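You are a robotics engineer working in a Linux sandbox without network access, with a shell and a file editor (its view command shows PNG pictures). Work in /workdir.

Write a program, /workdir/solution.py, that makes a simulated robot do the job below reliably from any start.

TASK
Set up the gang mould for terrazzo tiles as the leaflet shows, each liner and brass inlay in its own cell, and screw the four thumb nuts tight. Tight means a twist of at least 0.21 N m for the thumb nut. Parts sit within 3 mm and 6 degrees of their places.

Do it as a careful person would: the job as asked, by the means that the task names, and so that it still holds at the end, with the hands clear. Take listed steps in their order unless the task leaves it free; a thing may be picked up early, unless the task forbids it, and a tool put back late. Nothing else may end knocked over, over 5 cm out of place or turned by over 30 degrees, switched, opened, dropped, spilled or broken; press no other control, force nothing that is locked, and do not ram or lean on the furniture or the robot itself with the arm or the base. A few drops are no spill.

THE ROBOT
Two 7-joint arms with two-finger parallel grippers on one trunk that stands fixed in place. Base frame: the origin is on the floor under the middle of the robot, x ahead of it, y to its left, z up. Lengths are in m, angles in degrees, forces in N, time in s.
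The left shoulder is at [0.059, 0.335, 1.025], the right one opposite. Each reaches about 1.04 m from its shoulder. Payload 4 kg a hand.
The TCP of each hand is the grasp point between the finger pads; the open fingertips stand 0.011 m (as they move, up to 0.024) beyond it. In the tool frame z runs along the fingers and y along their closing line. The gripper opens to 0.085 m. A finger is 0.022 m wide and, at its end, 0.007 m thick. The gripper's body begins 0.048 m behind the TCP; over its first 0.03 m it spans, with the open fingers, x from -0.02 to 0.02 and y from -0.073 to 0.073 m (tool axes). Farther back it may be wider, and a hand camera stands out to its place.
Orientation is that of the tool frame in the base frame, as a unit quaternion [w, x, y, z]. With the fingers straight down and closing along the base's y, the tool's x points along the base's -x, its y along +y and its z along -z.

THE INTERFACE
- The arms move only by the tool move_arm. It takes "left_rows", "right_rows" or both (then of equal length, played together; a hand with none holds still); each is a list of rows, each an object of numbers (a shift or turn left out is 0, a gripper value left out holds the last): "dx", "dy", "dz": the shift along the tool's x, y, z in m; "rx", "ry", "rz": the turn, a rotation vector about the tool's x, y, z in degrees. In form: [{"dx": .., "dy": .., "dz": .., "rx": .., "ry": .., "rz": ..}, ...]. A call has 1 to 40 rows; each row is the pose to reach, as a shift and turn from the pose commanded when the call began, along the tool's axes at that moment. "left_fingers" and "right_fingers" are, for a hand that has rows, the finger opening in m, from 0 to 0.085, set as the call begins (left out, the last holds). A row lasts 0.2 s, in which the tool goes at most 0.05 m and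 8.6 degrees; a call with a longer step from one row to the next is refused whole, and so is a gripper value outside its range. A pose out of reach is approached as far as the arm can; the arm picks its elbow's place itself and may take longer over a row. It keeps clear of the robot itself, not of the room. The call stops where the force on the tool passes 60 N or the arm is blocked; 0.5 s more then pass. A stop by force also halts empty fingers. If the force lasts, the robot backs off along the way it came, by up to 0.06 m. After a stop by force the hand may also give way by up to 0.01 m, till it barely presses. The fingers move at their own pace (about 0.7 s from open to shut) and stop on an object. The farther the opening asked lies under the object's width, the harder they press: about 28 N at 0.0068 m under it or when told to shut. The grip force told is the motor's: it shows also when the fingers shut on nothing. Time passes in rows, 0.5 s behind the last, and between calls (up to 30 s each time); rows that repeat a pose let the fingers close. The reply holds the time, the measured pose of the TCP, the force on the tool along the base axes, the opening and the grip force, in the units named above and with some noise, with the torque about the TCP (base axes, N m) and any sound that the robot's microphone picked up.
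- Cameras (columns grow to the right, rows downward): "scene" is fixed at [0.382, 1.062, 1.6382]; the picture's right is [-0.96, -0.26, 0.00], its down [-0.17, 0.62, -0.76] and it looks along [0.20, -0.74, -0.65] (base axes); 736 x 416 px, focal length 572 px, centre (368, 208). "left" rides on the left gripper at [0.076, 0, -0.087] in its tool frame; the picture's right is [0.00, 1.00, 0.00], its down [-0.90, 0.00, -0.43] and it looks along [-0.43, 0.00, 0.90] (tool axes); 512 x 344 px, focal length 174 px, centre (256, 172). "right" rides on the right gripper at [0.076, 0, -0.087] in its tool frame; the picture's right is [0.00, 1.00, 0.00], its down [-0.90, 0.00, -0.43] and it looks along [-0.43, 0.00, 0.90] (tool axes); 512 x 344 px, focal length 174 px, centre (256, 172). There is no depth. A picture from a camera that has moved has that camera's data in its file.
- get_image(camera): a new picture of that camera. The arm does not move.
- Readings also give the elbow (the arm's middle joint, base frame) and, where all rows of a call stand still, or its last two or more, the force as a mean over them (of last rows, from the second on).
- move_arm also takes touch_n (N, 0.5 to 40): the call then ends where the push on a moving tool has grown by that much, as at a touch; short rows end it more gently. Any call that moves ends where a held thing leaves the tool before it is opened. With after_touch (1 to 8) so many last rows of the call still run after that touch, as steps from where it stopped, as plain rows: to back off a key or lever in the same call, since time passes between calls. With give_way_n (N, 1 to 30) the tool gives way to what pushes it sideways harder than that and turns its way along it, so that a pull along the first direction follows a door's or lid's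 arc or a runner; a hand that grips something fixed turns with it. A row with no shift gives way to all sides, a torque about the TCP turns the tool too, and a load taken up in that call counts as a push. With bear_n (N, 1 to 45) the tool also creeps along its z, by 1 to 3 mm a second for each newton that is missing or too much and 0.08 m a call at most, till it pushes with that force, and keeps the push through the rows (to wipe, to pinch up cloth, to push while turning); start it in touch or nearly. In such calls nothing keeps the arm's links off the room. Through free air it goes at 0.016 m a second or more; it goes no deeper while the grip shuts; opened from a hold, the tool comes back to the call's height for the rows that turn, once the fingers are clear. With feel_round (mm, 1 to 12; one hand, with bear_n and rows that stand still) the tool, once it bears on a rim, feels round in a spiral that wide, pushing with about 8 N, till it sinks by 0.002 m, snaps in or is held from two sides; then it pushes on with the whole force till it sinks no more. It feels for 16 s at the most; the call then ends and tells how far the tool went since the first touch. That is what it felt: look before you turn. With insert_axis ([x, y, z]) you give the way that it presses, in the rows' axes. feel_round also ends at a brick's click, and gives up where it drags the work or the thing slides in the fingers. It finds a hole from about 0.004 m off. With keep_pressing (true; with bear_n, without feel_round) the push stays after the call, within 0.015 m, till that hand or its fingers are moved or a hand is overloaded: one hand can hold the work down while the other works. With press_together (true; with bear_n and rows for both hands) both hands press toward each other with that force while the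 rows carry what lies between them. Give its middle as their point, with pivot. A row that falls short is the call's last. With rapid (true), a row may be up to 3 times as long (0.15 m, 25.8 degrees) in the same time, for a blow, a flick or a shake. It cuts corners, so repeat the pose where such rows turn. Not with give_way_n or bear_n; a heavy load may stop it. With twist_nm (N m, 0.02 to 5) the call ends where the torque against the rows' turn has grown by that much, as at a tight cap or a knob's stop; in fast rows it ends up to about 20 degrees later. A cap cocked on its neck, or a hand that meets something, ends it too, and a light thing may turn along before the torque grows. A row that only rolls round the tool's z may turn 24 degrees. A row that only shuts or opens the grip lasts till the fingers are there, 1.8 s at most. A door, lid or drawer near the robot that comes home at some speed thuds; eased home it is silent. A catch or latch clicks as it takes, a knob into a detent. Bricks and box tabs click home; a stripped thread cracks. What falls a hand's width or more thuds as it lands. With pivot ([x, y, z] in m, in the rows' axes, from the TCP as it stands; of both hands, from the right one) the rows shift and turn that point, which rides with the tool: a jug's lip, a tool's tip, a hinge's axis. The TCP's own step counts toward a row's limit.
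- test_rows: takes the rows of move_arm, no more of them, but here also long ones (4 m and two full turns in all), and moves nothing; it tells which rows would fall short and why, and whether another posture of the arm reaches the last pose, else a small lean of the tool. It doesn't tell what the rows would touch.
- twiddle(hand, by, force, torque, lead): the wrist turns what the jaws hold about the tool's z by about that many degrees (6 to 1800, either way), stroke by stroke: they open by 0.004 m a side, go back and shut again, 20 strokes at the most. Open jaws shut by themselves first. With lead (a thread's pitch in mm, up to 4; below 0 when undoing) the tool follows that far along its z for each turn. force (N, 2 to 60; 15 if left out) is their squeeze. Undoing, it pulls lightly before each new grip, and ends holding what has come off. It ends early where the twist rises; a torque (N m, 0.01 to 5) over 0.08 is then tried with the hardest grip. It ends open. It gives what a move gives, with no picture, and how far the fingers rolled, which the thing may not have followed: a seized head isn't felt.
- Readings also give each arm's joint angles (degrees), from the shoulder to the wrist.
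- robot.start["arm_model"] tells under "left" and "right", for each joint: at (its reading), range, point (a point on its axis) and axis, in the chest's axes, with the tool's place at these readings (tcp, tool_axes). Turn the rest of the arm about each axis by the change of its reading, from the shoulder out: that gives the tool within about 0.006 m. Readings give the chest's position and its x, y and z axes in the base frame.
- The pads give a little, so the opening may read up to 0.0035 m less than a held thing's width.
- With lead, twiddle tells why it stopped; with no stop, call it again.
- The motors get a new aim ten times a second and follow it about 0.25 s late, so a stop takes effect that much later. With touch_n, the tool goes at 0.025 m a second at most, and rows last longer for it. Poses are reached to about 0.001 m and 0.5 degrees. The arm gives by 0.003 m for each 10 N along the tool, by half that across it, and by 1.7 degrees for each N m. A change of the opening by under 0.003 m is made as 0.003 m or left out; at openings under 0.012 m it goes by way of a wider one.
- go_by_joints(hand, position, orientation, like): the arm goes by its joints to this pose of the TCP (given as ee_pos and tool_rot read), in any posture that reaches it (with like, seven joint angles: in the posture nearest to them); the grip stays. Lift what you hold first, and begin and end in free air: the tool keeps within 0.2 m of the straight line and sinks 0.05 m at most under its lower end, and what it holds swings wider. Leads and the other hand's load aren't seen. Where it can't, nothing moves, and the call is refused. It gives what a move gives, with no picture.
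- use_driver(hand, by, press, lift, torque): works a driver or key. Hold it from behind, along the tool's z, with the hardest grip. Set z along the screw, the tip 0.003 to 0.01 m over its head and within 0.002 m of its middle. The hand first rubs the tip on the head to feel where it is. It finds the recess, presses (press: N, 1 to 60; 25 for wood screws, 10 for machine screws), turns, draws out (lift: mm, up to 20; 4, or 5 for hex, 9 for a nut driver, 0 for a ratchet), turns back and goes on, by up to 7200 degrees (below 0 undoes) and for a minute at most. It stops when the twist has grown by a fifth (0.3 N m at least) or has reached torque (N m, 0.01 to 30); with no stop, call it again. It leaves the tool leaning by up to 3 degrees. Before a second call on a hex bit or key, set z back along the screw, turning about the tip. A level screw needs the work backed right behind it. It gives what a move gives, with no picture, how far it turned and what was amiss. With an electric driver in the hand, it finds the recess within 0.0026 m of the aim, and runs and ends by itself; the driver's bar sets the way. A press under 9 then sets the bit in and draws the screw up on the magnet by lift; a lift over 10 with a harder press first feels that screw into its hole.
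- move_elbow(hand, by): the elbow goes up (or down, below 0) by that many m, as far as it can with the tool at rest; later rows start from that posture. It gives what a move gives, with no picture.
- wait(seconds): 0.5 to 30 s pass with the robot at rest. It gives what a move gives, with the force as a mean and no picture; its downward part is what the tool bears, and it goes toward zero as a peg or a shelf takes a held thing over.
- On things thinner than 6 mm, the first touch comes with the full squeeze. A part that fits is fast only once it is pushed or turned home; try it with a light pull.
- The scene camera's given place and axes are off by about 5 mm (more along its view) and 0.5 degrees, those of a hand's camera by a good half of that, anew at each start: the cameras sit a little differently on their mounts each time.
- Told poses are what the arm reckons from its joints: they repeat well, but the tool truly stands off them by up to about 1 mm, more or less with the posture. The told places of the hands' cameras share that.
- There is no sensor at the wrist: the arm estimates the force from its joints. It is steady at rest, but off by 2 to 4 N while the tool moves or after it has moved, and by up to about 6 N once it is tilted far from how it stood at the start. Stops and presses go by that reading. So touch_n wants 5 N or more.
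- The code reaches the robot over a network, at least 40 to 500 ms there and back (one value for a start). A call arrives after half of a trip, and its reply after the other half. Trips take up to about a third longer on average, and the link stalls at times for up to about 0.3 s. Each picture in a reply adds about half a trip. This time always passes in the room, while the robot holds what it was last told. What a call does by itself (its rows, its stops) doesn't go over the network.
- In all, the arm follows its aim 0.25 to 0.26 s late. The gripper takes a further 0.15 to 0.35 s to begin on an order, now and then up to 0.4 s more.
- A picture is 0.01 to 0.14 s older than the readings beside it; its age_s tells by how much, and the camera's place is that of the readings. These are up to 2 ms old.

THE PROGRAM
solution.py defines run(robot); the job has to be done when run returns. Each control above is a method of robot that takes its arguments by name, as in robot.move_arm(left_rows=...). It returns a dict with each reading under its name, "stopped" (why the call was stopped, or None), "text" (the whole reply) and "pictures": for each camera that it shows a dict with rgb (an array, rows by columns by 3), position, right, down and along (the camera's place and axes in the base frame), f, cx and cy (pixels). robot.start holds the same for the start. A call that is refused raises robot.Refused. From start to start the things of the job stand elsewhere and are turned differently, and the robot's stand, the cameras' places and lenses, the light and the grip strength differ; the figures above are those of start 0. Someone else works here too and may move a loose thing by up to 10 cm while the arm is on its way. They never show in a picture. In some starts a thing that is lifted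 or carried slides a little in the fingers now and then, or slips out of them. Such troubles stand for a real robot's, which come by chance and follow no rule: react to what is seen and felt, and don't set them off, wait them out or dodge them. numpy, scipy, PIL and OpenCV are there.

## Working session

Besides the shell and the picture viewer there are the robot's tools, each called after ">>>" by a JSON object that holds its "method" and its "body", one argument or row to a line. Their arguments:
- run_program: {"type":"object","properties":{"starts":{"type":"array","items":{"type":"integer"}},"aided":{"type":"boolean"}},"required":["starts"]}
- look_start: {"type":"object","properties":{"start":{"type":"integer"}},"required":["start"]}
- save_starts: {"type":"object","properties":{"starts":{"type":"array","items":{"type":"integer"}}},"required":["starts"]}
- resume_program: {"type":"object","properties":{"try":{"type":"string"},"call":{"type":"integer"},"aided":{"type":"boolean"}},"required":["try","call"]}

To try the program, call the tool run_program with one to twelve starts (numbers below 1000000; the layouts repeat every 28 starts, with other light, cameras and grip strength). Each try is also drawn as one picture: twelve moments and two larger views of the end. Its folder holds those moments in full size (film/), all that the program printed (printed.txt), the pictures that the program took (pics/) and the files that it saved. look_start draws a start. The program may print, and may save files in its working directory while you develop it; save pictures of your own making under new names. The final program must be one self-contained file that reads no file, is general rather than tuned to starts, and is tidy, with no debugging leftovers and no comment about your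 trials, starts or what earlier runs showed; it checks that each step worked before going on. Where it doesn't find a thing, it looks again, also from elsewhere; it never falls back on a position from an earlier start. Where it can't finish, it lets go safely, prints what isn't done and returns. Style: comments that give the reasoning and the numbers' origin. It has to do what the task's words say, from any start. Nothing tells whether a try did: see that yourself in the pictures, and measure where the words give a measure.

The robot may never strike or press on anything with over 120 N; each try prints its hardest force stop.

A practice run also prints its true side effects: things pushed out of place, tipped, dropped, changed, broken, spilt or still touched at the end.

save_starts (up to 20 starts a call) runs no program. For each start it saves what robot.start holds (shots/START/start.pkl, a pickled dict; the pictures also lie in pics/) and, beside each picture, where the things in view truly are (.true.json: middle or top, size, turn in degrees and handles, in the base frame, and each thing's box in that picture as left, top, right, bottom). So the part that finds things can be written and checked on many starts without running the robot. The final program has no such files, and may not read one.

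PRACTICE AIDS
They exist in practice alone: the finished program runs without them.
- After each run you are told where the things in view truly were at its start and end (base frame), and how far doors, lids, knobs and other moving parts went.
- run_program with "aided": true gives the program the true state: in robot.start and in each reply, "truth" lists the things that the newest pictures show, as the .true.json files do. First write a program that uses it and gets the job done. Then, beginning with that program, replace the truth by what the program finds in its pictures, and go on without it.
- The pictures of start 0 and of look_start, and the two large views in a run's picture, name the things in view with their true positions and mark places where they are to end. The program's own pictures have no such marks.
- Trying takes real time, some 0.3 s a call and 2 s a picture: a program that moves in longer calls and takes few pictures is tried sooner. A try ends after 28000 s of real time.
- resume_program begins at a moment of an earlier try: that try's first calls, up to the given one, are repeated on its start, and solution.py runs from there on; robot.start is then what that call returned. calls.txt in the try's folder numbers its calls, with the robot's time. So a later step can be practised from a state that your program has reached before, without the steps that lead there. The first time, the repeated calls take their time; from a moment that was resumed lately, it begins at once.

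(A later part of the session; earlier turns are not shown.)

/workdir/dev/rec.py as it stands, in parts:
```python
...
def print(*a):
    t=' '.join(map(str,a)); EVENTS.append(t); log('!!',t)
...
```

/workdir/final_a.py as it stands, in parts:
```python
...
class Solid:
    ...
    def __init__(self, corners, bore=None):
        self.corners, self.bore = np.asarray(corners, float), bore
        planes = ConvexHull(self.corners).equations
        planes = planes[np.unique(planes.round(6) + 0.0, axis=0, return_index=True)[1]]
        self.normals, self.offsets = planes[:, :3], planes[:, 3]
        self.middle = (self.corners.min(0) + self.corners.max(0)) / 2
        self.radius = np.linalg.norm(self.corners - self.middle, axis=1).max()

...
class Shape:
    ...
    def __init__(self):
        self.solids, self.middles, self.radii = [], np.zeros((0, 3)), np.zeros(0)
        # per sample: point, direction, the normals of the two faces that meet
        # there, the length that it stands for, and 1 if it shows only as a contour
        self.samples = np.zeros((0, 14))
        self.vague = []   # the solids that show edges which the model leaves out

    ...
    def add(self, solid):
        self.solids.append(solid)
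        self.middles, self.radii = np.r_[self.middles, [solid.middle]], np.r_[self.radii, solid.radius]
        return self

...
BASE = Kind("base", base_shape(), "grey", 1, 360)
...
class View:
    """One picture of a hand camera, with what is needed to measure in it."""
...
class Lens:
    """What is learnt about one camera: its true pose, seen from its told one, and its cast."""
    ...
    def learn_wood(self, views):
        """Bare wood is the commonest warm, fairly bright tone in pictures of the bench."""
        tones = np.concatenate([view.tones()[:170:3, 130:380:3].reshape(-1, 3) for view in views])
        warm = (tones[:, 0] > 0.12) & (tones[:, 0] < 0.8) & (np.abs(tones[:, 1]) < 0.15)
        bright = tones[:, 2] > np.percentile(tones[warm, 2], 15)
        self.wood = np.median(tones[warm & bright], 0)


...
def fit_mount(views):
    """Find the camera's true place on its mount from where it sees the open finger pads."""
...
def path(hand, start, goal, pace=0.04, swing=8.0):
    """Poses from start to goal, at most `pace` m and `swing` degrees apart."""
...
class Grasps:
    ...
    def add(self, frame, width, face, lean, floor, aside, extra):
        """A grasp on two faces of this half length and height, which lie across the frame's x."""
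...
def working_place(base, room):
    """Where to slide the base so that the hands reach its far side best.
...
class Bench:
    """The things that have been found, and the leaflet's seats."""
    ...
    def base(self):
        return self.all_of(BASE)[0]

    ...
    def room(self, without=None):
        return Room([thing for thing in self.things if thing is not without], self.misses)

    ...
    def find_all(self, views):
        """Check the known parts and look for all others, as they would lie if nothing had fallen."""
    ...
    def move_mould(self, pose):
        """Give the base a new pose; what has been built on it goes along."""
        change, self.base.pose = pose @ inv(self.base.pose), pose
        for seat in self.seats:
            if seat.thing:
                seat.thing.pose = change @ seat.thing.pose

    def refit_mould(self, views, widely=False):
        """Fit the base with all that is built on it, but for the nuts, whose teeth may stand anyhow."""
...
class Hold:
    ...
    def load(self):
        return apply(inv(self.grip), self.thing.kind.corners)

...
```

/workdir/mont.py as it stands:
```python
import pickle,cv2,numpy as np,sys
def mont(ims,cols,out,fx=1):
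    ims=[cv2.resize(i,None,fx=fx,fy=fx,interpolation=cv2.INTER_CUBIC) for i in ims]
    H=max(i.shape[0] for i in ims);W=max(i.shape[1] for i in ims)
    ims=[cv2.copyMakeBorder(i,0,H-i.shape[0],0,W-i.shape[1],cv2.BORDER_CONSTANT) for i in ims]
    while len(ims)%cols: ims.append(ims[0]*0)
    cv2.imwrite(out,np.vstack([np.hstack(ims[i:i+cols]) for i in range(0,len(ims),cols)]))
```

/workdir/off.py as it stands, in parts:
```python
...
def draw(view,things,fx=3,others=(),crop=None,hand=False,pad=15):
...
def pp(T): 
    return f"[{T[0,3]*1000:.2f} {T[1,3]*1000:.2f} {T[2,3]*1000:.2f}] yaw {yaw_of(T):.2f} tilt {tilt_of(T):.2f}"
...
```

```bash
cd /workdir; ls runs/043_start141 runs/043_start141/film; ls runs/043_start141/pics | tail -4; tail -5 runs/043_start141/calls.txt | cut -c1-250; cat runs/043_start141/printed.txt; cat truth.py | head -30
```

```text
runs/043_start141:
calls.txt
film
film.png
pics
printed.txt
solution.py

runs/043_start141/film:
00_0s.png
01_44s.png
02_166s.png
03_284s.png
04_443s.png
05_702s.png
06_1099s.png
07_1365s.png
08_1683s.png
09_2071s.png
10_2689s.png
11_3307s.png
913_right.json
913_right.png
924_right.json
924_right.png
1236 3287.0 s move_arm
1237 3288.6 s move_arm
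1238 3292.6 s move_arm
1239 3299.1 s go_by_joints
1240 3306.4 s go_by_joints
727 s: the square inlay is not seen in its place
836 s: the hand did not get to the square inlay
1151 s: the divider has stayed behind
1274 s: the divider has stayed behind
1599 s: the divider can't be set in as it is held
The mould is set up and its four nuts are tight.
import json,glob
def truth(s):
    T={}
    for f in glob.glob(f'/workdir/shots/{s}/pics/*.true.json'):
        for t in json.load(open(f))['things']:
            T[(t['name'],tuple(t['centre']))]=t
    return [t for k,t in sorted(T.items())]
```

```bash
cd /workdir && cat > m43.py <<'E'
import numpy as np
# true end states as told after the run: x y z(mm) turn; order: base, then (kind, x, y, z, turn)
D={
140:"B 741 64 767 -84;S 791 69 765 96;T 691 58 783 -84;S 691 58 765 -84;T 791 69 783 -84;D 729 180 772 -174;D 735 122 772 -174;D 747 6 772 6;D 741 64 772 -174;D 753 -52 772 6;o 724 150 769 -24;r 732 151 758 -85;q 730 93 769 6;b 738 94 758 -84;g 743 36 757 -84;h 742 -23 769 -84",
141:"B 736 -16 767 -93;S 686 -14 765 -93;T 786 -20 783 87;S 787 -19 765 87;T 686 -14 783 -93;D 731 -132 772 -3;D 737 -17 772 -3;D 741 42 772 -3;D 743 99 772 177;D 734 -74 772 -3;o 733 71 769 -106;r 741 71 758 -94;q 730 14 769 -2;b 738 13 758 -94;g 734 -45 757 -94;h 723 -103 769 -154",
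142:"B 713 14 767 -88;S 664 13 765 -88;T 664 13 783 -88;S 764 17 765 92;T 764 16 783 92;D 710 131 772 3;D 714 15 772 2;D 717 -43 772 2;D 712 73 772 -178;D 718 -101 772 2;o 702 102 769 145;r 710 102 758 -88;q 705 43 769 2;b 713 43 758 -87;g 715 -15 757 -88;h 710 -73 769 153",
143:"B 734 -79 767 -96;S 784 -83 765 84;T 784 -84 783 84;S 684 -74 765 -96;T 685 -74 783 -96;D 746 37 772 174;D 728 -136 772 -5;D 735 -79 772 -6;D 740 -21 772 -6;D 723 -194 772 -5;o 736 9 769 -116;r 744 8 758 -96;q 730 -49 769 174;b 738 -50 758 -96;g 731 -107 757 -96;h 717 -164 769 144",
144:"B 718 75 767 -89;S 668 73 765 -89;T 768 76 783 -89;S 768 76 765 91;T 668 74 783 -89;D 715 191 772 -179;D 716 133 772 -179;D 718 17 772 1;D 718 74 772 -179;D 720 -41 772 1;o 708 161 769 121;r 717 162 758 -89;q 709 105 769 -180;b 718 104 758 -90;g 719 46 757 -89;h 711 -12 769 -29",
145:"B 728 117 767 -84;S 778 121 765 95;T 778 121 783 -84;S 678 112 765 -84;T 678 112 783 -84;D 718 232 772 -174;D 723 174 772 -175;D 728 116 772 -174;D 734 58 772 -175;D 739 1 772 6;o 712 203 769 -101;r 720 203 758 -84;q 718 145 769 95;b 726 146 758 -85;g 731 87 757 -84;h 729 30 769 -24",
146:"B 723 156 767 -90;S 773 155 765 90;T 773 156 783 -90;S 672 155 765 -90;T 673 156 783 -90;D 723 271 772 -180;D 723 213 772 -180;D 724 155 772 -180;D 724 97 772 -180;D 723 39 772 0;o 715 242 769 -15;r 723 242 758 -89;q 716 184 769 0;b 723 185 758 -90;g 724 126 757 -90;h 716 68 769 -30",
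147:"B 726 155 767 -89;S 776 155 765 91;T 776 155 783 -89;S 676 154 765 -89;T 676 154 783 -89;D 724 271 772 -179;D 725 213 772 -179;D 726 155 772 -179;D 727 97 772 -179;D 728 39 772 1;o 717 241 769 61;r 725 242 758 -89;q 717 183 769 91;b 726 184 758 -89;g 727 126 757 -89;h 720 68 769 152",
148:"B 726 -84 767 89;S 677 -83 765 -91;T 776 -84 783 89;S 776 -84 765 89;T 676 -84 783 -91;D 725 -142 772 -1;D 728 -25 772 -1;D 727 -83 772 -1;D 725 -200 772 -1;D 728 33 772 -1;o 733 -171 769 -82;r 725 -171 758 89;q 733 -113 769 -180;b 726 -112 758 90;g 727 -55 757 89;h 736 4 769 -91",
149:"B 738 29 767 -83;S 689 23 765 -83;T 689 24 783 -83;S 788 35 765 97;T 788 36 783 -83;D 724 144 772 -173;D 730 87 772 -173;D 746 -28 772 7;D 739 29 772 -173;D 752 -86 772 -173;o 720 115 769 -5;r 728 116 758 -83;q 727 57 769 -83;b 735 58 758 -83;g 742 0 757 -83;h 741 -57 769 -143",
150:"B 738 103 767 -85;S 788 107 765 95;T 688 98 783 -85;S 688 99 765 -85;T 788 107 783 95;D 730 219 772 -176;D 735 161 772 -176;D 738 103 772 -176;D 748 -12 772 -176;D 744 45 772 -175;o 724 188 769 -82;r 731 189 758 -86;q 729 131 769 95;b 736 131 758 -85;g 741 74 757 -86;h 737 16 769 -28",
151:"B 708 51 767 -83;S 758 58 765 97;T 659 45 783 -83;S 659 45 765 -83;T 758 58 783 -83;D 694 166 772 -172;D 709 51 772 8;D 716 -6 772 7;D 702 109 772 -173;D 723 -63 772 8;o 690 137 769 53;r 697 138 758 -83;q 697 80 769 7;b 705 80 758 -83;g 712 23 757 -83;h 712 -35 769 -23",
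}
P={'S':([(0,50,180),(0,-50,0)],765,360),'T':([(0,50,0),(0,-50,0)],783,180),'D':([(58*i,0,90) for i in range(-2,3)],772,180),
'r':([(-87,0,0)],758,360),'b':([(-29,0,0)],758,360),'g':([(29,0,0)],757,360),'o':([(-87,-8,0)],769,0),'q':([(-29,-8,0)],769,90),'h':([(87,-8,0)],769,60)}
def check(D):
  for s,t in D.items():
    L=[(w.split()[0],*map(float,w.split()[1:])) for w in t.split(';')]; _,bx,by,_,a=L[0]; c,n=np.cos(np.radians(a)),np.sin(np.radians(a)); md=ma=0; used=set()
    for k,x,y,z,t in L[1:]:
        u,v=c*(x-bx)+n*(y-by),-n*(x-bx)+c*(y-by); pl,zz,per=P[k]
        d,p=min((np.linalg.norm([u-p[0],v-p[1],z-zz]),p) for p in pl); used.add((k,p))
        e=abs((t-a-p[2]+per/2)%per-per/2) if per else 0; md,ma=max(md,d),max(ma,e)
    print(s,'seats',len(used),'worst %.1f mm %.0f deg'%(md,ma))
if __name__=='__main__': check(D)
E
python3 m43.py; python3 - <<'E'
import glob,cv2,numpy as np
T=[]
for s in range(140,152):
    f=sorted(glob.glob(f'/workdir/runs/043_start{s}/film/11_*.png'))[0]; im=cv2.imread(f)
    T.append(im)
print(T[0].shape)
import json
o=[]
for s,im in zip(range(140,152),T):
    h,w=im.shape[:2]
    c=im[int(h*.17):int(h*.72),int(w*.33):int(w*.72)]
    c=cv2.resize(c,(480,int(480*c.shape[0]/c.shape[1])),interpolation=cv2.INTER_CUBIC); cv2.putText(c,str(s),(5,20),0,0.7,(255,255,255),2); o.append(c)
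cv2.imwrite('/workdir/v/ends.png',np.vstack([np.hstack(o[i:i+4]) for i in (0,4,8)]))
E
```

```text
140 seats 15 worst 1.3 mm 1 deg
141 seats 15 worst 2.0 mm 1 deg
142 seats 15 worst 2.2 mm 1 deg
143 seats 15 worst 1.3 mm 1 deg
144 seats 15 worst 1.2 mm 1 deg
145 seats 15 worst 2.2 mm 1 deg
146 seats 15 worst 1.4 mm 1 deg
147 seats 15 worst 1.0 mm 1 deg
148 seats 15 worst 1.4 mm 1 deg
149 seats 15 worst 1.4 mm 0 deg
150 seats 15 worst 2.2 mm 3 deg
151 seats 15 worst 1.9 mm 1 deg
(400, 640, 3)
```

View /workdir/v/ends.png

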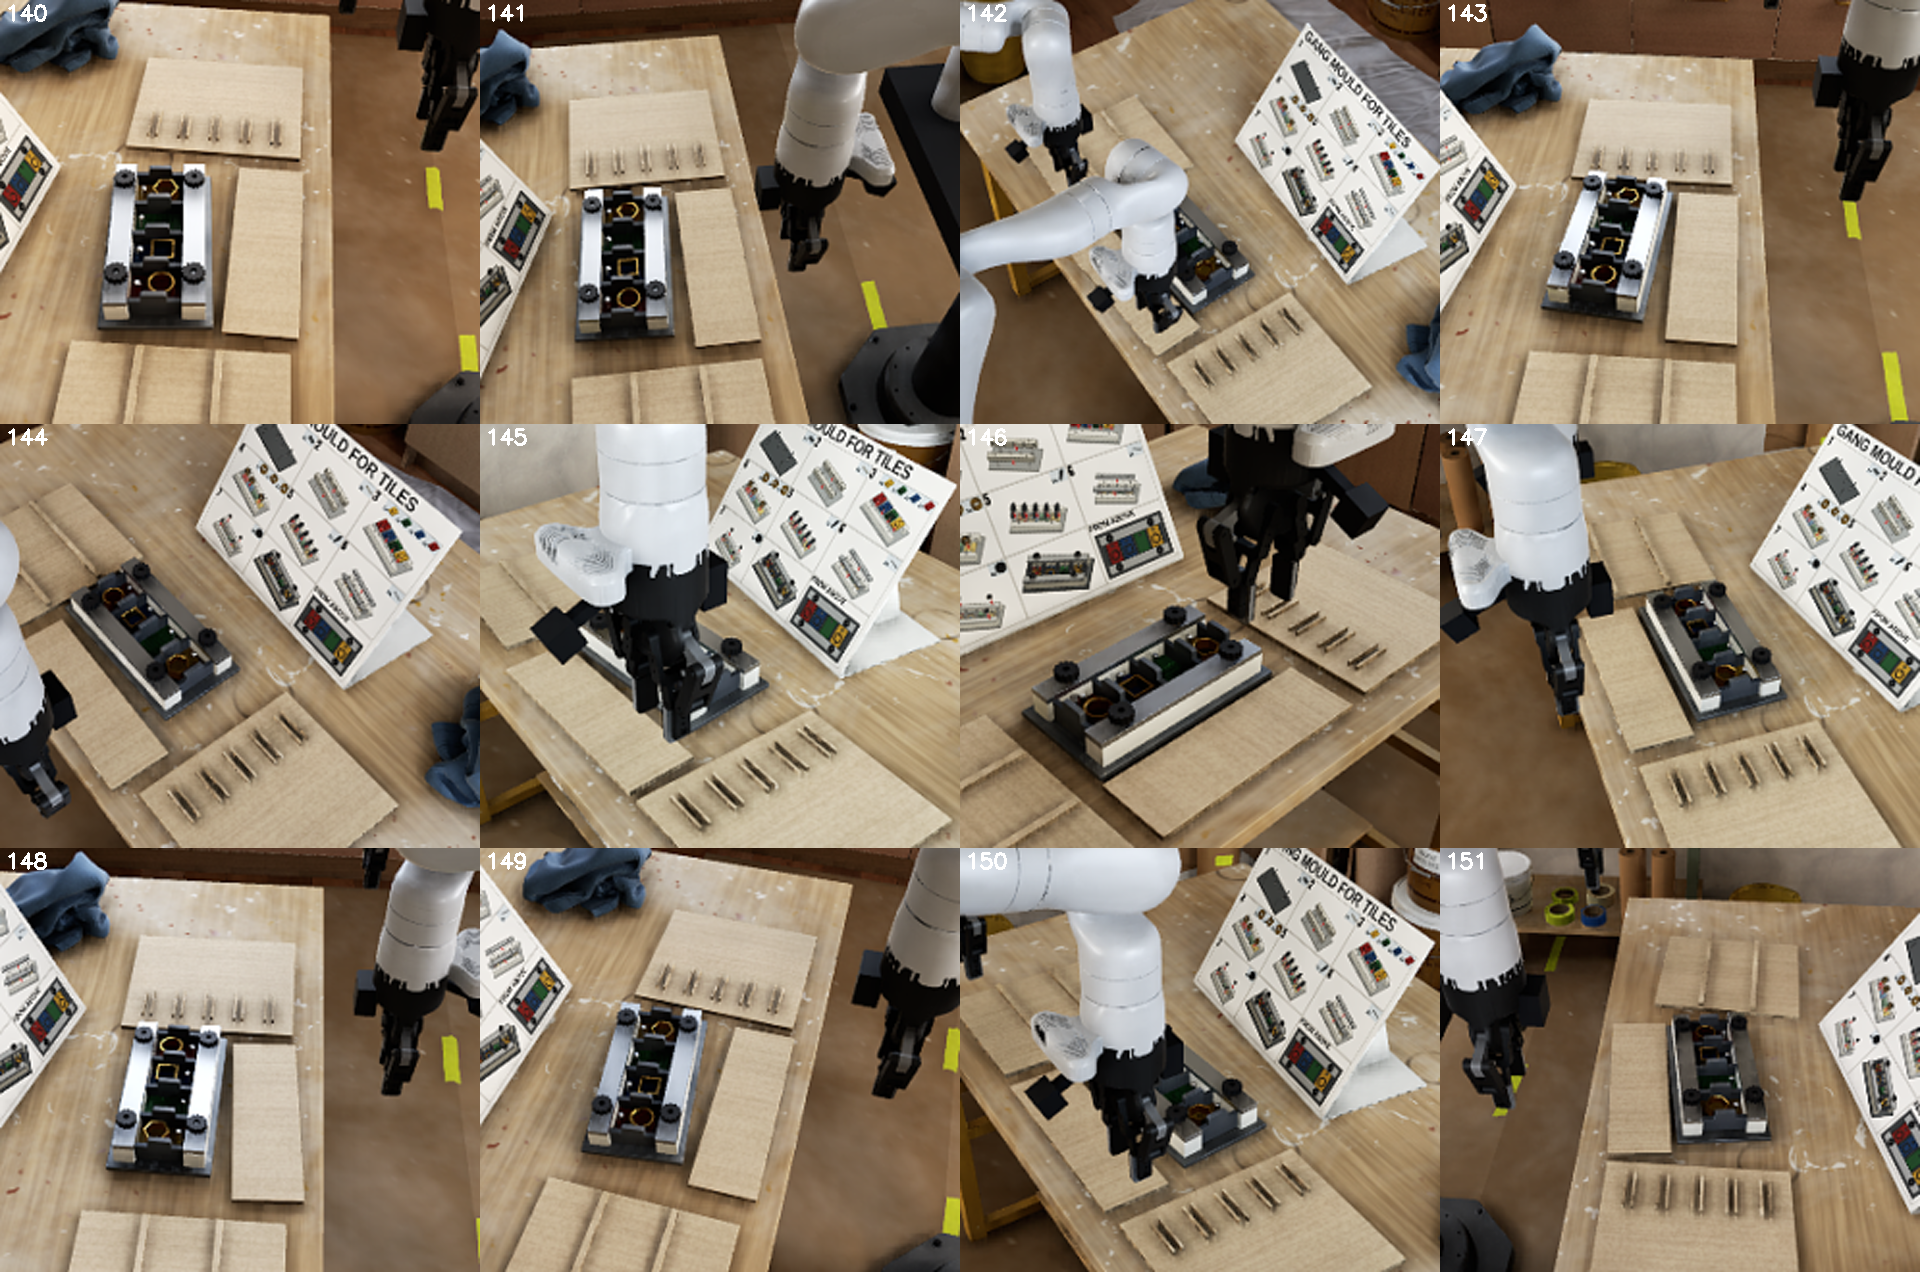

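```bash
cd /workdir && python3 - <<'E'
import glob,cv2,numpy as np,os
o=[]
for s in (142,145,150):
    F=sorted(glob.glob(f'/workdir/runs/043_start{s}/pics/*.png'),key=lambda f:int(os.path.basename(f).split('_')[0]))
    print(s,[os.path.basename(f) for f in F[-4:]])
    r=[]
    for f in F[-3:]:
        im=cv2.resize(cv2.imread(f),(640,430),interpolation=cv2.INTER_CUBIC); cv2.putText(im,f'{s} '+os.path.basename(f),(5,20),0,0.7,(255,255,255),2); r.append(im)
    o.append(np.hstack(r))
cv2.imwrite('v/a.png',np.vstack(o))
E
awk '$2>150 && $2<190' runs/043_start140/calls.txt | tr '\n' ';'; echo; awk '$2>690 && $2<840 && /get_image/' runs/043_start141/calls.txt | tr '\n' ';'; echo;  awk '$2>1100 && $2<1620 && /get_image/' runs/043_start141/calls.txt | cut -d' ' -f1,2| tr '\n' ';'
```

```text
142 ['794_right.png', '909_left.png', '917_right.png', '942_left.png']
145 ['782_left.png', '892_left.png', '899_left.png', '906_left.png']
150 ['870_left.png', '979_left.png', '986_left.png', '993_left.png']
53 152.3 s move_arm;54 156.5 s go_by_joints;55 158.2 s move_arm;56 158.4 s get_image;57 161.1 s move_arm;58 165.1 s move_arm;59 165.3 s get_image;60 167.8 s move_arm;61 169.2 s move_arm;62 173.7 s move_arm;63 175.6 s move_arm;64 176.8 s move_arm;65 178.1 s move_arm;66 178.2 s get_image;67 183.0 s move_arm;68 184.2 s move_arm;
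251 700.5 s get_image;255 711.4 s get_image;259 722.2 s get_image;261 727.3 s get_image;264 735.6 s get_image;268 741.7 s get_image;270 744.1 s get_image;272 746.5 s get_image;274 749.0 s get_image;276 751.8 s get_image;279 759.1 s get_image;281 761.7 s get_image;283 764.0 s get_image;285 766.5 s get_image;287 769.0 s get_image;289 771.3 s get_image;292 795.6 s get_image;294 800.7 s get_image;296 805.8 s get_image;299 830.3 s get_image;
416 1155.1;420 1161.5;422 1164.0;424 1166.6;426 1169.1;428 1171.5;431 1178.8;433 1182.1;435 1184.6;437 1187.0;439 1190.1;441 1192.6;444 1231.2;448 1237.9;451 1243.0;460 1278.0;462 1280.7;464 1283.0;466 1285.5;468 1288.1;470 1290.5;473 1298.7;475 1301.2;477 1303.5;479 1306.1;481 1308.4;483 1310.8;486 1334.9;488 1339.9;490 1344.7;493 1360.6;495 1365.6;497 1370.3;501 1394.4;503 1399.4;505 1404.5;508 1424.6;512 1431.9;517 1442.4;519 1445.0;525 1458.7;529 1470.0;533 1477.2;538 1487.3;544 1501.3;546 1507.6;550 1514.8;555 1524.6;561 1538.2;563 1543.6;567 1550.9;572 1560.7;578 1574.3;583 1588.0;587 1596.6;594 1614.5;596 1617.1;
```

View /workdir/v/a.png

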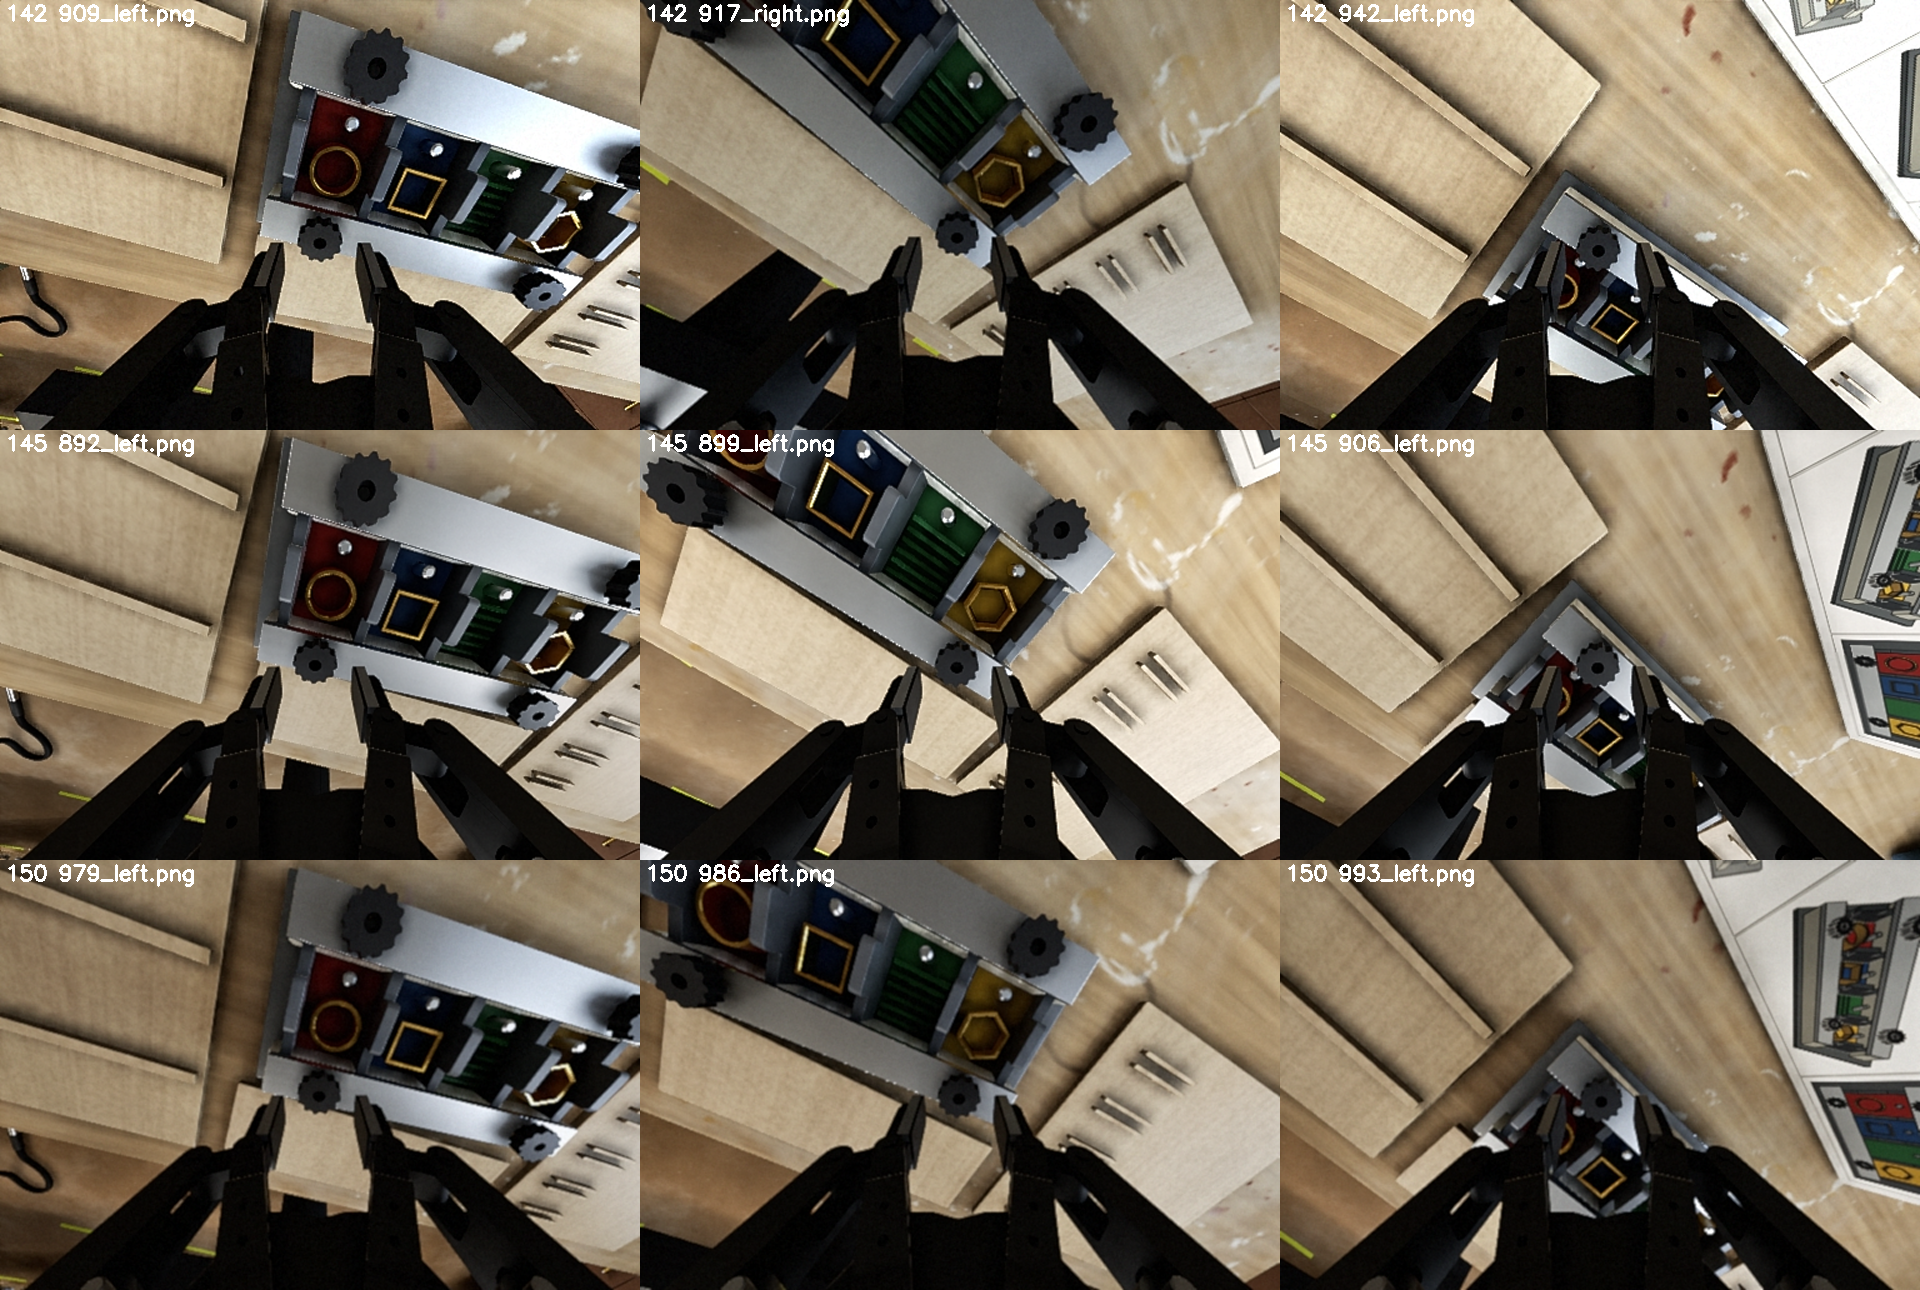

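```bash
cd /workdir && cat > pv.py <<'E'
# pv.py RUN T0 T1 [every]: montage of the program's pictures taken between two robot times
import sys,glob,os,cv2,numpy as np
run,t0,t1=sys.argv[1],float(sys.argv[2]),float(sys.argv[3])
F=sorted(glob.glob(f'/workdir/runs/{run}/pics/*.png'),key=lambda f:int(os.path.basename(f).split('_')[0]))
F=[f for f in F if not os.path.basename(f).startswith('000')]
C=[l.split() for l in open(f'/workdir/runs/{run}/calls.txt') if 'get_image' in l]
print(len(F),len(C))
o=[]
for f,c in zip(F,C):
    if t0<=float(c[1])<=t1:
        im=cv2.imread(f); cv2.putText(im,f'{c[0]} {c[1]}s '+os.path.basename(f),(5,18),0,0.55,(0,255,255),2); o.append(im)
o=o[:12]
while len(o)%3: o.append(np.zeros_like(o[0]))
cv2.imwrite('/workdir/v/a.png',np.vstack([np.hstack(o[i:i+3]) for i in range(0,len(o),3)]))
E
python3 pv.py 043_start140 150 200; ls runs/043_start140/pics | head -50 | tr '\n' ' '
```

```text
153 153
000_left.json 000_left.png 000_right.json 000_right.png 000_scene.json 000_scene.png 005_left.json 005_left.png 007_left.json 007_left.png 010_left.json 010_left.png 012_left.json 012_left.png 014_left.json 014_left.png 017_left.json 017_left.png 021_right.json 021_right.png 023_right.json 023_right.png 026_right.json 026_right.png 028_right.json 028_right.png 030_right.json 030_right.png 033_right.json 033_right.png 036_right.json 036_right.png 038_right.json 038_right.png 041_right.json 041_right.png 047_right.json 047_right.png 050_right.json 050_right.png 055_right.json 055_right.png 059_right.json 059_right.png 064_right.json 064_right.png 066_right.json 066_right.png 071_right.json 071_right.png 
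```

View /workdir/v/a.png

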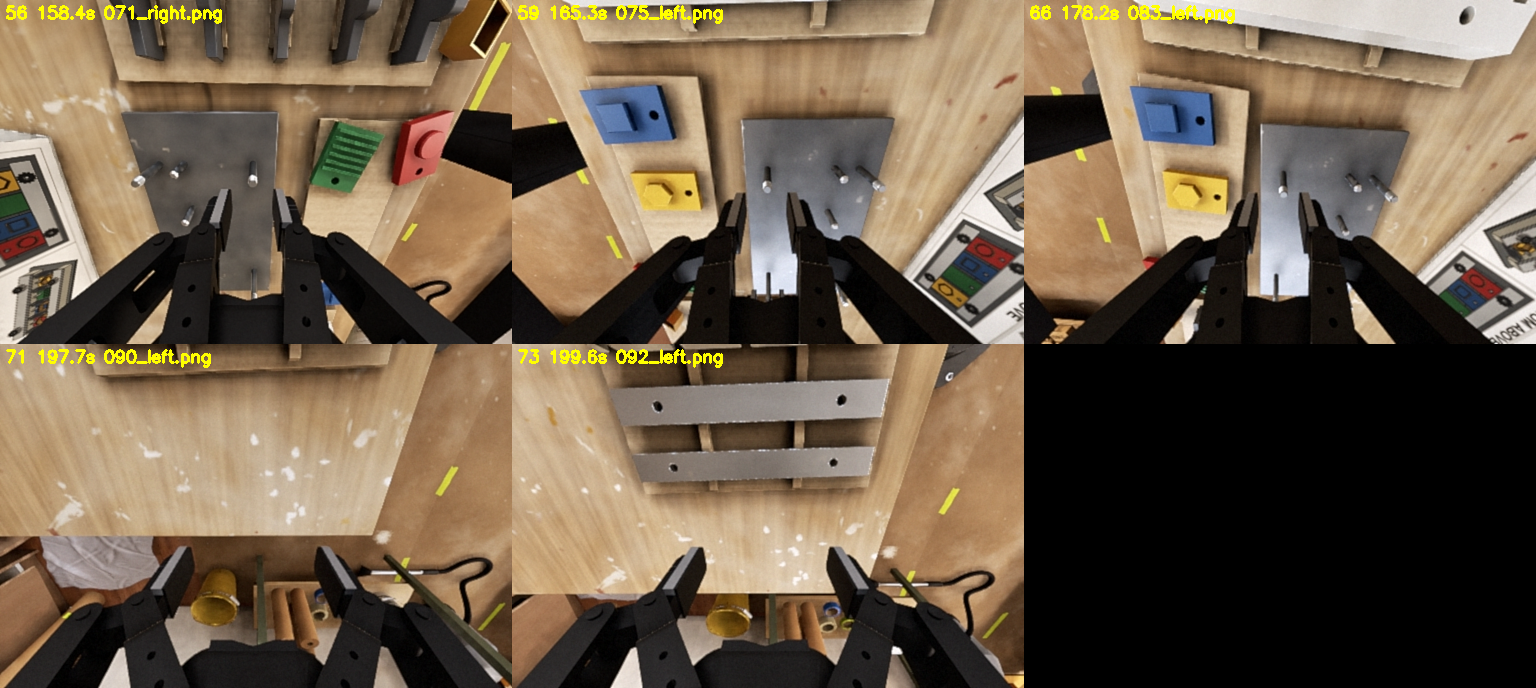

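```bash
cd /workdir && cat off.py | head -40; cat runs/043_start140/pics/083_left.json; sed -n 50,100p runs/043_start140/calls.txt | cut -d' ' -f1,2,4 | tr '\n' ';'
```

```text
import pickle,glob,sys
def lib(files=None):
    g={}
    for f in sorted(glob.glob('/workdir/src/*.py')):
        exec(compile(open(f).read(),f,'exec'),g)
    return g
globals().update(lib())
from mont import mont
def toolpose(st,h):
    q=st[h+'_tool_rot']; T=shift(*st[h+'_ee_pos']); T[:3,:3]=Rotation.from_quat([q[1],q[2],q[3],q[0]]).as_matrix(); return T
def oldview(l,mount=np.eye(4)):
    h=l['cam']; return View(l['pic'],mount,toolpose(l['state'],h),l['state'][h+'_gripper_width'])
def draw(view,things,fx=3,others=(),crop=None,hand=False,pad=15):
    im=cv2.resize(np.ascontiguousarray(view.rgb[...,::-1]),None,fx=fx,fy=fx,interpolation=cv2.INTER_CUBIC)
    allp=[]
    for i,(sh,po) in enumerate(things):
        s=view.edges_of(sh,po,[t for j,t in enumerate(things) if j!=i]+list(others))
        if not len(s): continue
        px=view.project(apply(po,s[:,:3])); allp.append(px)
        for u in (px+.5)*fx-.5: cv2.circle(im,(int(round(u[0]*16)),int(round(u[1]*16))),8 if fx<4 else 14,(255,0,255),-1,cv2.LINE_AA,4)
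    if hand:
        for so in hand_shape(view.opening).in_view:
            px=view.project(apply(view.tool,so.corners)); hull=cv2.convexHull(np.clip((px+.5)*fx-.5,-5e3,5e3).astype(np.int32))
            cv2.polylines(im,[hull],True,(0,255,0),1)
    if crop and allp:
        a=np.vstack(allp); lo=np.maximum(a.min(0)-pad,0)*fx; hi=(a.max(0)+pad)*fx
        im=im[int(lo[1]):int(hi[1]),int(lo[0]):int(hi[0])]
    return im
def pp(T): 
    return f"[{T[0,3]*1000:.2f} {T[1,3]*1000:.2f} {T[2,3]*1000:.2f}] yaw {yaw_of(T):.2f} tilt {tilt_of(T):.2f}"
def ps(T):
    s=to_step(T); return str(np.round(np.r_[s[:3]*1000,s[3:]/DEG],2))
def dimfit(make,d0,poses,viewsets,loose,others=(),mountfree=False,mount=np.eye(4),iters=(4,3,2,2,2),sig=2.0):
    """make(dims)->Shape with constant sample count is not guaranteed, so use per-iteration numeric derivative via nearest sample index"""
    from scipy.optimize import least_squares
    names=list(d0); d=np.array([d0[k] for k in names],float); dinit=d.copy(); poses=list(poses); exp=list(poses)
    for reach in iters:
        sh=make(dict(zip(names,d))); D=[]
        for k in range(len(d)):
            for e in (1e-3,-1e-3):
{"position": [0.667, 0.2042, 0.9259], "right": [0.9877, 0.1562, -0.0041], "down": [0.1428, -0.8915, 0.4299], "along": [0.0634, -0.4252, -0.9029], "f": 173.6, "cx": 256.0, "cy": 172.0, "age_s": 0.034}50 136.6 get_image;51 140.8 move_arm;52 140.9 get_image;53 152.3 move_arm;54 156.5 go_by_joints;55 158.2 move_arm;56 158.4 get_image;57 161.1 move_arm;58 165.1 move_arm;59 165.3 get_image;60 167.8 move_arm;61 169.2 move_arm;62 173.7 move_arm;63 175.6 move_arm;64 176.8 move_arm;65 178.1 move_arm;66 178.2 get_image;67 183.0 move_arm;68 184.2 move_arm;69 195.8 go_by_joints;70 197.6 move_arm;71 197.7 get_image;72 199.4 move_arm;73 199.6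 get_image;74 201.1 move_arm;75 201.3 get_image;76 203.0 move_arm;77 203.1 get_image;78 205.0 move_arm;79 205.2 get_image;80 206.9 move_arm;81 207.1 get_image;82 211.1 move_arm;83 212.3 move_arm;84 217.6 go_by_joints;85 219.4 move_arm;86 219.6 get_image;87 221.3 move_arm;88 221.4 get_image;89 223.1 move_arm;90 223.3 get_image;91 225.0 move_arm;92 225.2 get_image;93 226.9 move_arm;94 227.0 get_image;95 228.8 move_arm;96 228.9 get_image;97 239.6 move_arm;98 240.7 move_arm;99 240.8 get_image;100 243.5 move_arm;
```

```bash
cd /workdir && cat > t98.py <<'E'
from off import *
import json,os,off
G=View.__init__.__globals__
def nt(*w): print(*[pp(x) if isinstance(x,np.ndarray) and x.shape==(4,4) else round(x,2) if isinstance(x,float) else x for x in w])
run='runs/043_start140/pics/'
F=sorted(glob.glob(run+'*.png'),key=lambda f:int(os.path.basename(f).split('_')[0]))[3:]
L={'left':Lens(),'right':Lens()}
def V(f,op):
    p=json.load(open(f[:-3]+'json')); p['rgb']=cv2.imread(f)[...,::-1]; return View(p,L['left' if 'left' in f else 'right'],op)
vs=[V(f,.085) for f in F[:12]]
for v in (vs[:6],vs[6:]): v[0].lens.learn_wood(v[1:]); fit_mount(v)
b=Bench(); b.find_all(vs); G['note']=nt
print(pp(b.base.pose)); goal=working_place(b.base.pose,b.room(b.base)); print(pp(goal))
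b.refit_mould([V(run+'071_right.png',.03)]); print(pp(b.base.pose))
b.refit_mould([V(run+'075_left.png',.03)]); print(pp(b.base.pose))
b.move_mould(goal); v=V(run+'083_left.png',.03)
try: b.refit_mould([v])
except Trouble as t: print(t)
im=draw(v,[(BASE.shape,goal)],2)
b.refit_mould([v],True); print(pp(b.base.pose))
cv2.imwrite('v/a.png',np.hstack([im,draw(v,[(BASE.shape,b.base.pose)],2)]))
E
python3 t98.py; sed -n 100,112p runs/043_start140/calls.txt | cut -d' ' -f1,2,4 | tr '\n' ';'
```

```text
[753.26 25.71 740.00] yaw -89.00 tilt 0.00
[741.26 49.71 740.00] yaw -81.00 tilt 0.00
mould 0.46 0.46 803 [0.06 -0.77 -0.12] yaw -0.31 tilt 0.02
[752.49 25.64 740.00] yaw -89.31 tilt 0.00
mould 0.49 0.49 811 [0.25 1.26 -0.04] yaw 0.63 tilt 0.01
[753.76 25.40 740.00] yaw -88.67 tilt 0.00
mould 0.18 0.49 774 [8.53 0.10 -0.04] yaw -2.70 tilt 0.01
mould 0.49 0.49 0.49 0.49 0.49 775 [-0.01 -0.02 -0.04] yaw -0.01 tilt 0.01
[742.67 41.32 740.00] yaw -83.71 tilt 0.00
100 243.5 move_arm;101 247.7 move_arm;102 247.9 get_image;103 250.3 move_arm;104 252.0 move_arm;105 255.7 move_arm;106 257.4 move_arm;107 258.6 move_arm;108 259.9 move_arm;109 260.0 get_image;110 270.9 move_arm;111 272.2 move_arm;112 277.6 go_by_joints;
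```

View /workdir/v/a.png

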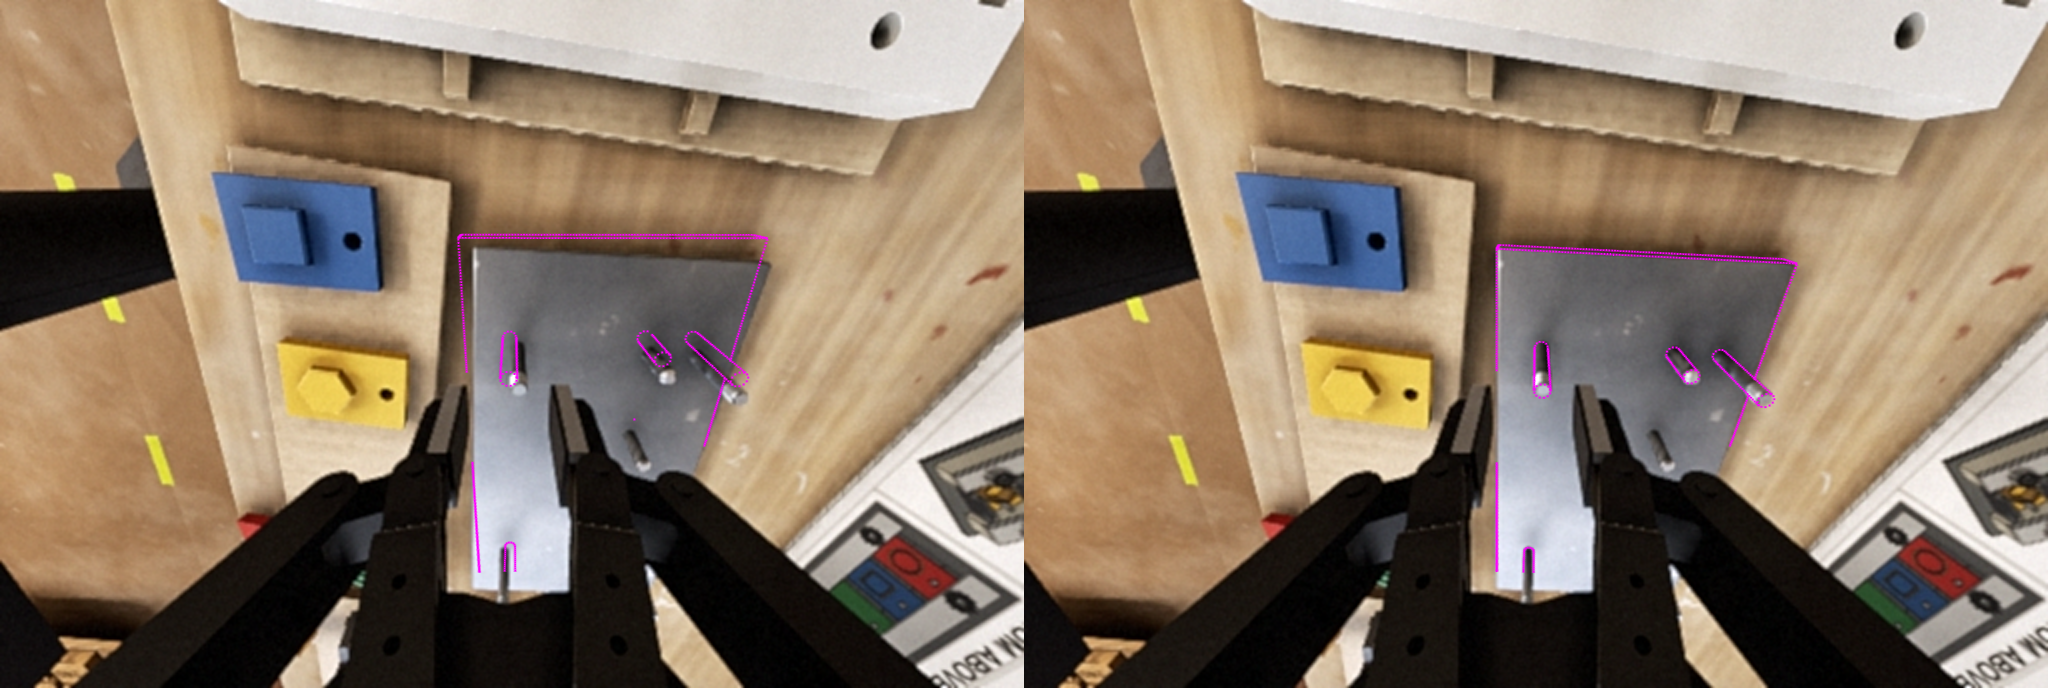

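```bash
cd /workdir && python3 pv.py 043_start141 670 730; cp v/a.png v/b.png;  python3 pv.py 043_start141 790 842
```

```text
224 224
224 224
```

View /workdir/v/b.png

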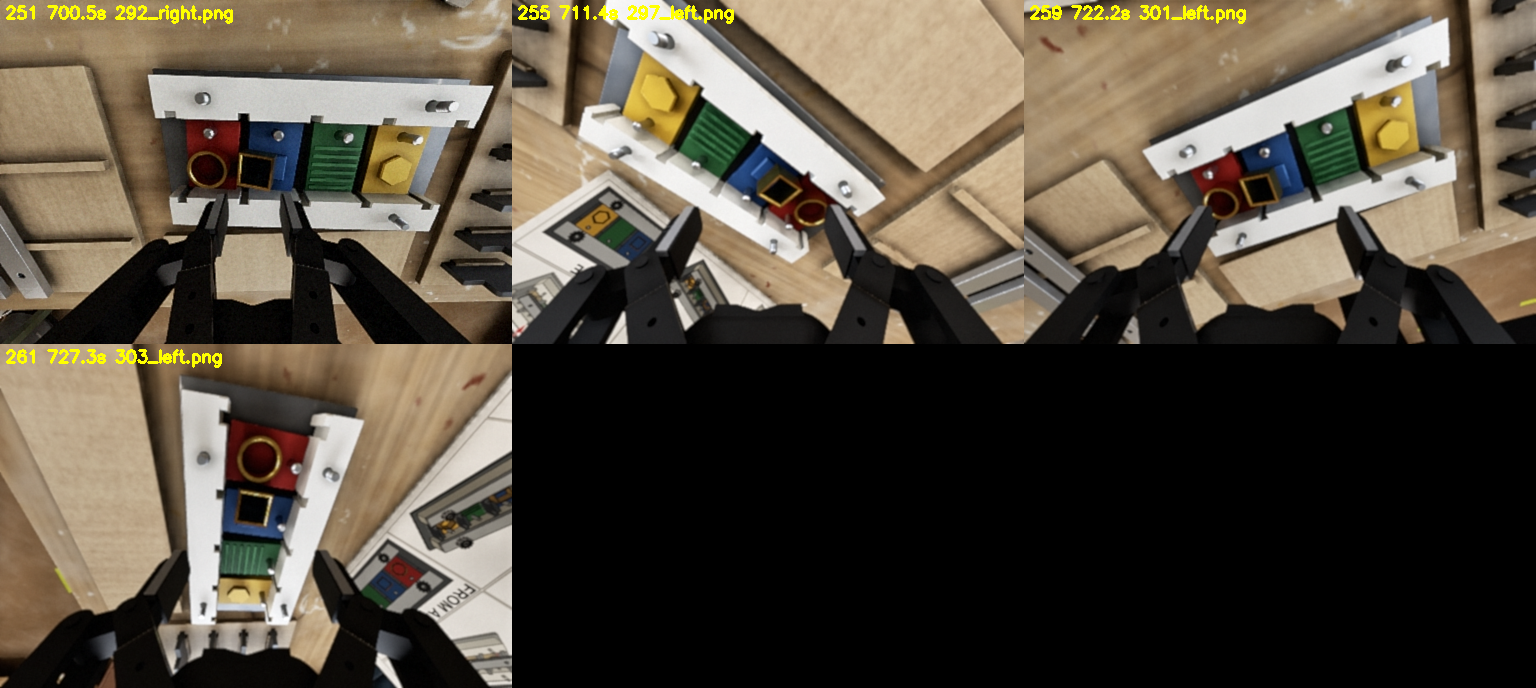

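```bash
cd /workdir && awk '$2>600 && $2<705' runs/043_start141/calls.txt | cut -d' ' -f1,2,4 | tr '\n' ';'; python3 pv.py 043_start141 600 705; cp v/a.png v/b.png; awk '$2>1040 && $2<1280' runs/043_start141/calls.txt | cut -d' ' -f1,2,4 | tr '\n' ';'; python3 pv.py 043_start141 1050 1150; cp v/a.png v/c.png;python3 pv.py 043_start141 1225 1275
```

```text
234 608.0 move_arm;235 625.2 move_arm;236 632.8 move_arm;237 634.2 move_arm;238 636.7 move_arm;239 638.1 move_arm;240 640.0 move_arm;241 640.4 get_image;242 642.5 move_arm;243 642.9 get_image;244 645.5 move_arm;245 648.4 move_arm;246 666.2 move_arm;247 683.3 move_arm;248 696.8 move_arm;249 698.1 move_arm;250 700.0 move_arm;251 700.5 get_image;252 702.1 move_arm;224 224
382 1042.1 move_arm;383 1043.7 move_arm;384 1046.4 move_arm;385 1049.0 move_arm;386 1049.4 get_image;387 1052.0 move_arm;388 1055.7 move_arm;389 1057.0 move_arm;390 1059.0 move_arm;391 1060.9 move_arm;392 1061.3 get_image;393 1068.0 move_arm;394 1073.2 move_arm;395 1073.6 get_image;396 1075.3 move_arm;397 1078.1 move_arm;398 1079.6 move_arm;399 1080.0 get_image;400 1082.3 move_arm;401 1083.9 move_arm;402 1087.2 move_arm;403 1089.6 move_arm;404 1090.0 get_image;405 1092.0 move_arm;406 1096.0 move_arm;407 1098.8 move_arm;408 1109.3 move_arm;409 1126.8 move_arm;410 1144.0 move_arm;411 1145.3 move_arm;412 1147.5 move_arm;413 1149.1 move_arm;414 1150.9 move_arm;415 1154.7 move_arm;416 1155.1 get_image;417 1156.8 move_arm;418 1159.5 go_by_joints;419 1161.0 move_arm;420 1161.5 get_image;421 1163.6 move_arm;422 1164.0 get_image;423 1166.1 move_arm;424 1166.6 get_image;425 1168.7 move_arm;426 1169.1 get_image;427 1171.0 move_arm;428 1171.5 get_image;429 1175.7 move_arm;430 1178.4 move_arm;431 1178.8 get_image;432 1181.7 move_arm;433 1182.1 get_image;434 1184.2 move_arm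;435 1184.6 get_image;436 1186.6 move_arm;437 1187.0 get_image;438 1189.7 move_arm;439 1190.1 get_image;440 1192.2 move_arm;441 1192.6 get_image;442 1227.0 move_arm;443 1230.7 move_arm;444 1231.2 get_image;445 1233.3 move_arm;446 1235.7 move_arm;447 1237.5 move_arm;448 1237.9 get_image;449 1240.0 move_arm;450 1242.5 move_arm;451 1243.0 get_image;452 1245.0 move_arm;453 1249.0 move_arm;454 1263.0 move_arm;455 1269.0 move_arm;456 1270.4 move_arm;457 1271.9 move_arm;458 1273.7 move_arm;459 1277.6 move_arm;460 1278.0 get_image;224 224
224 224
```

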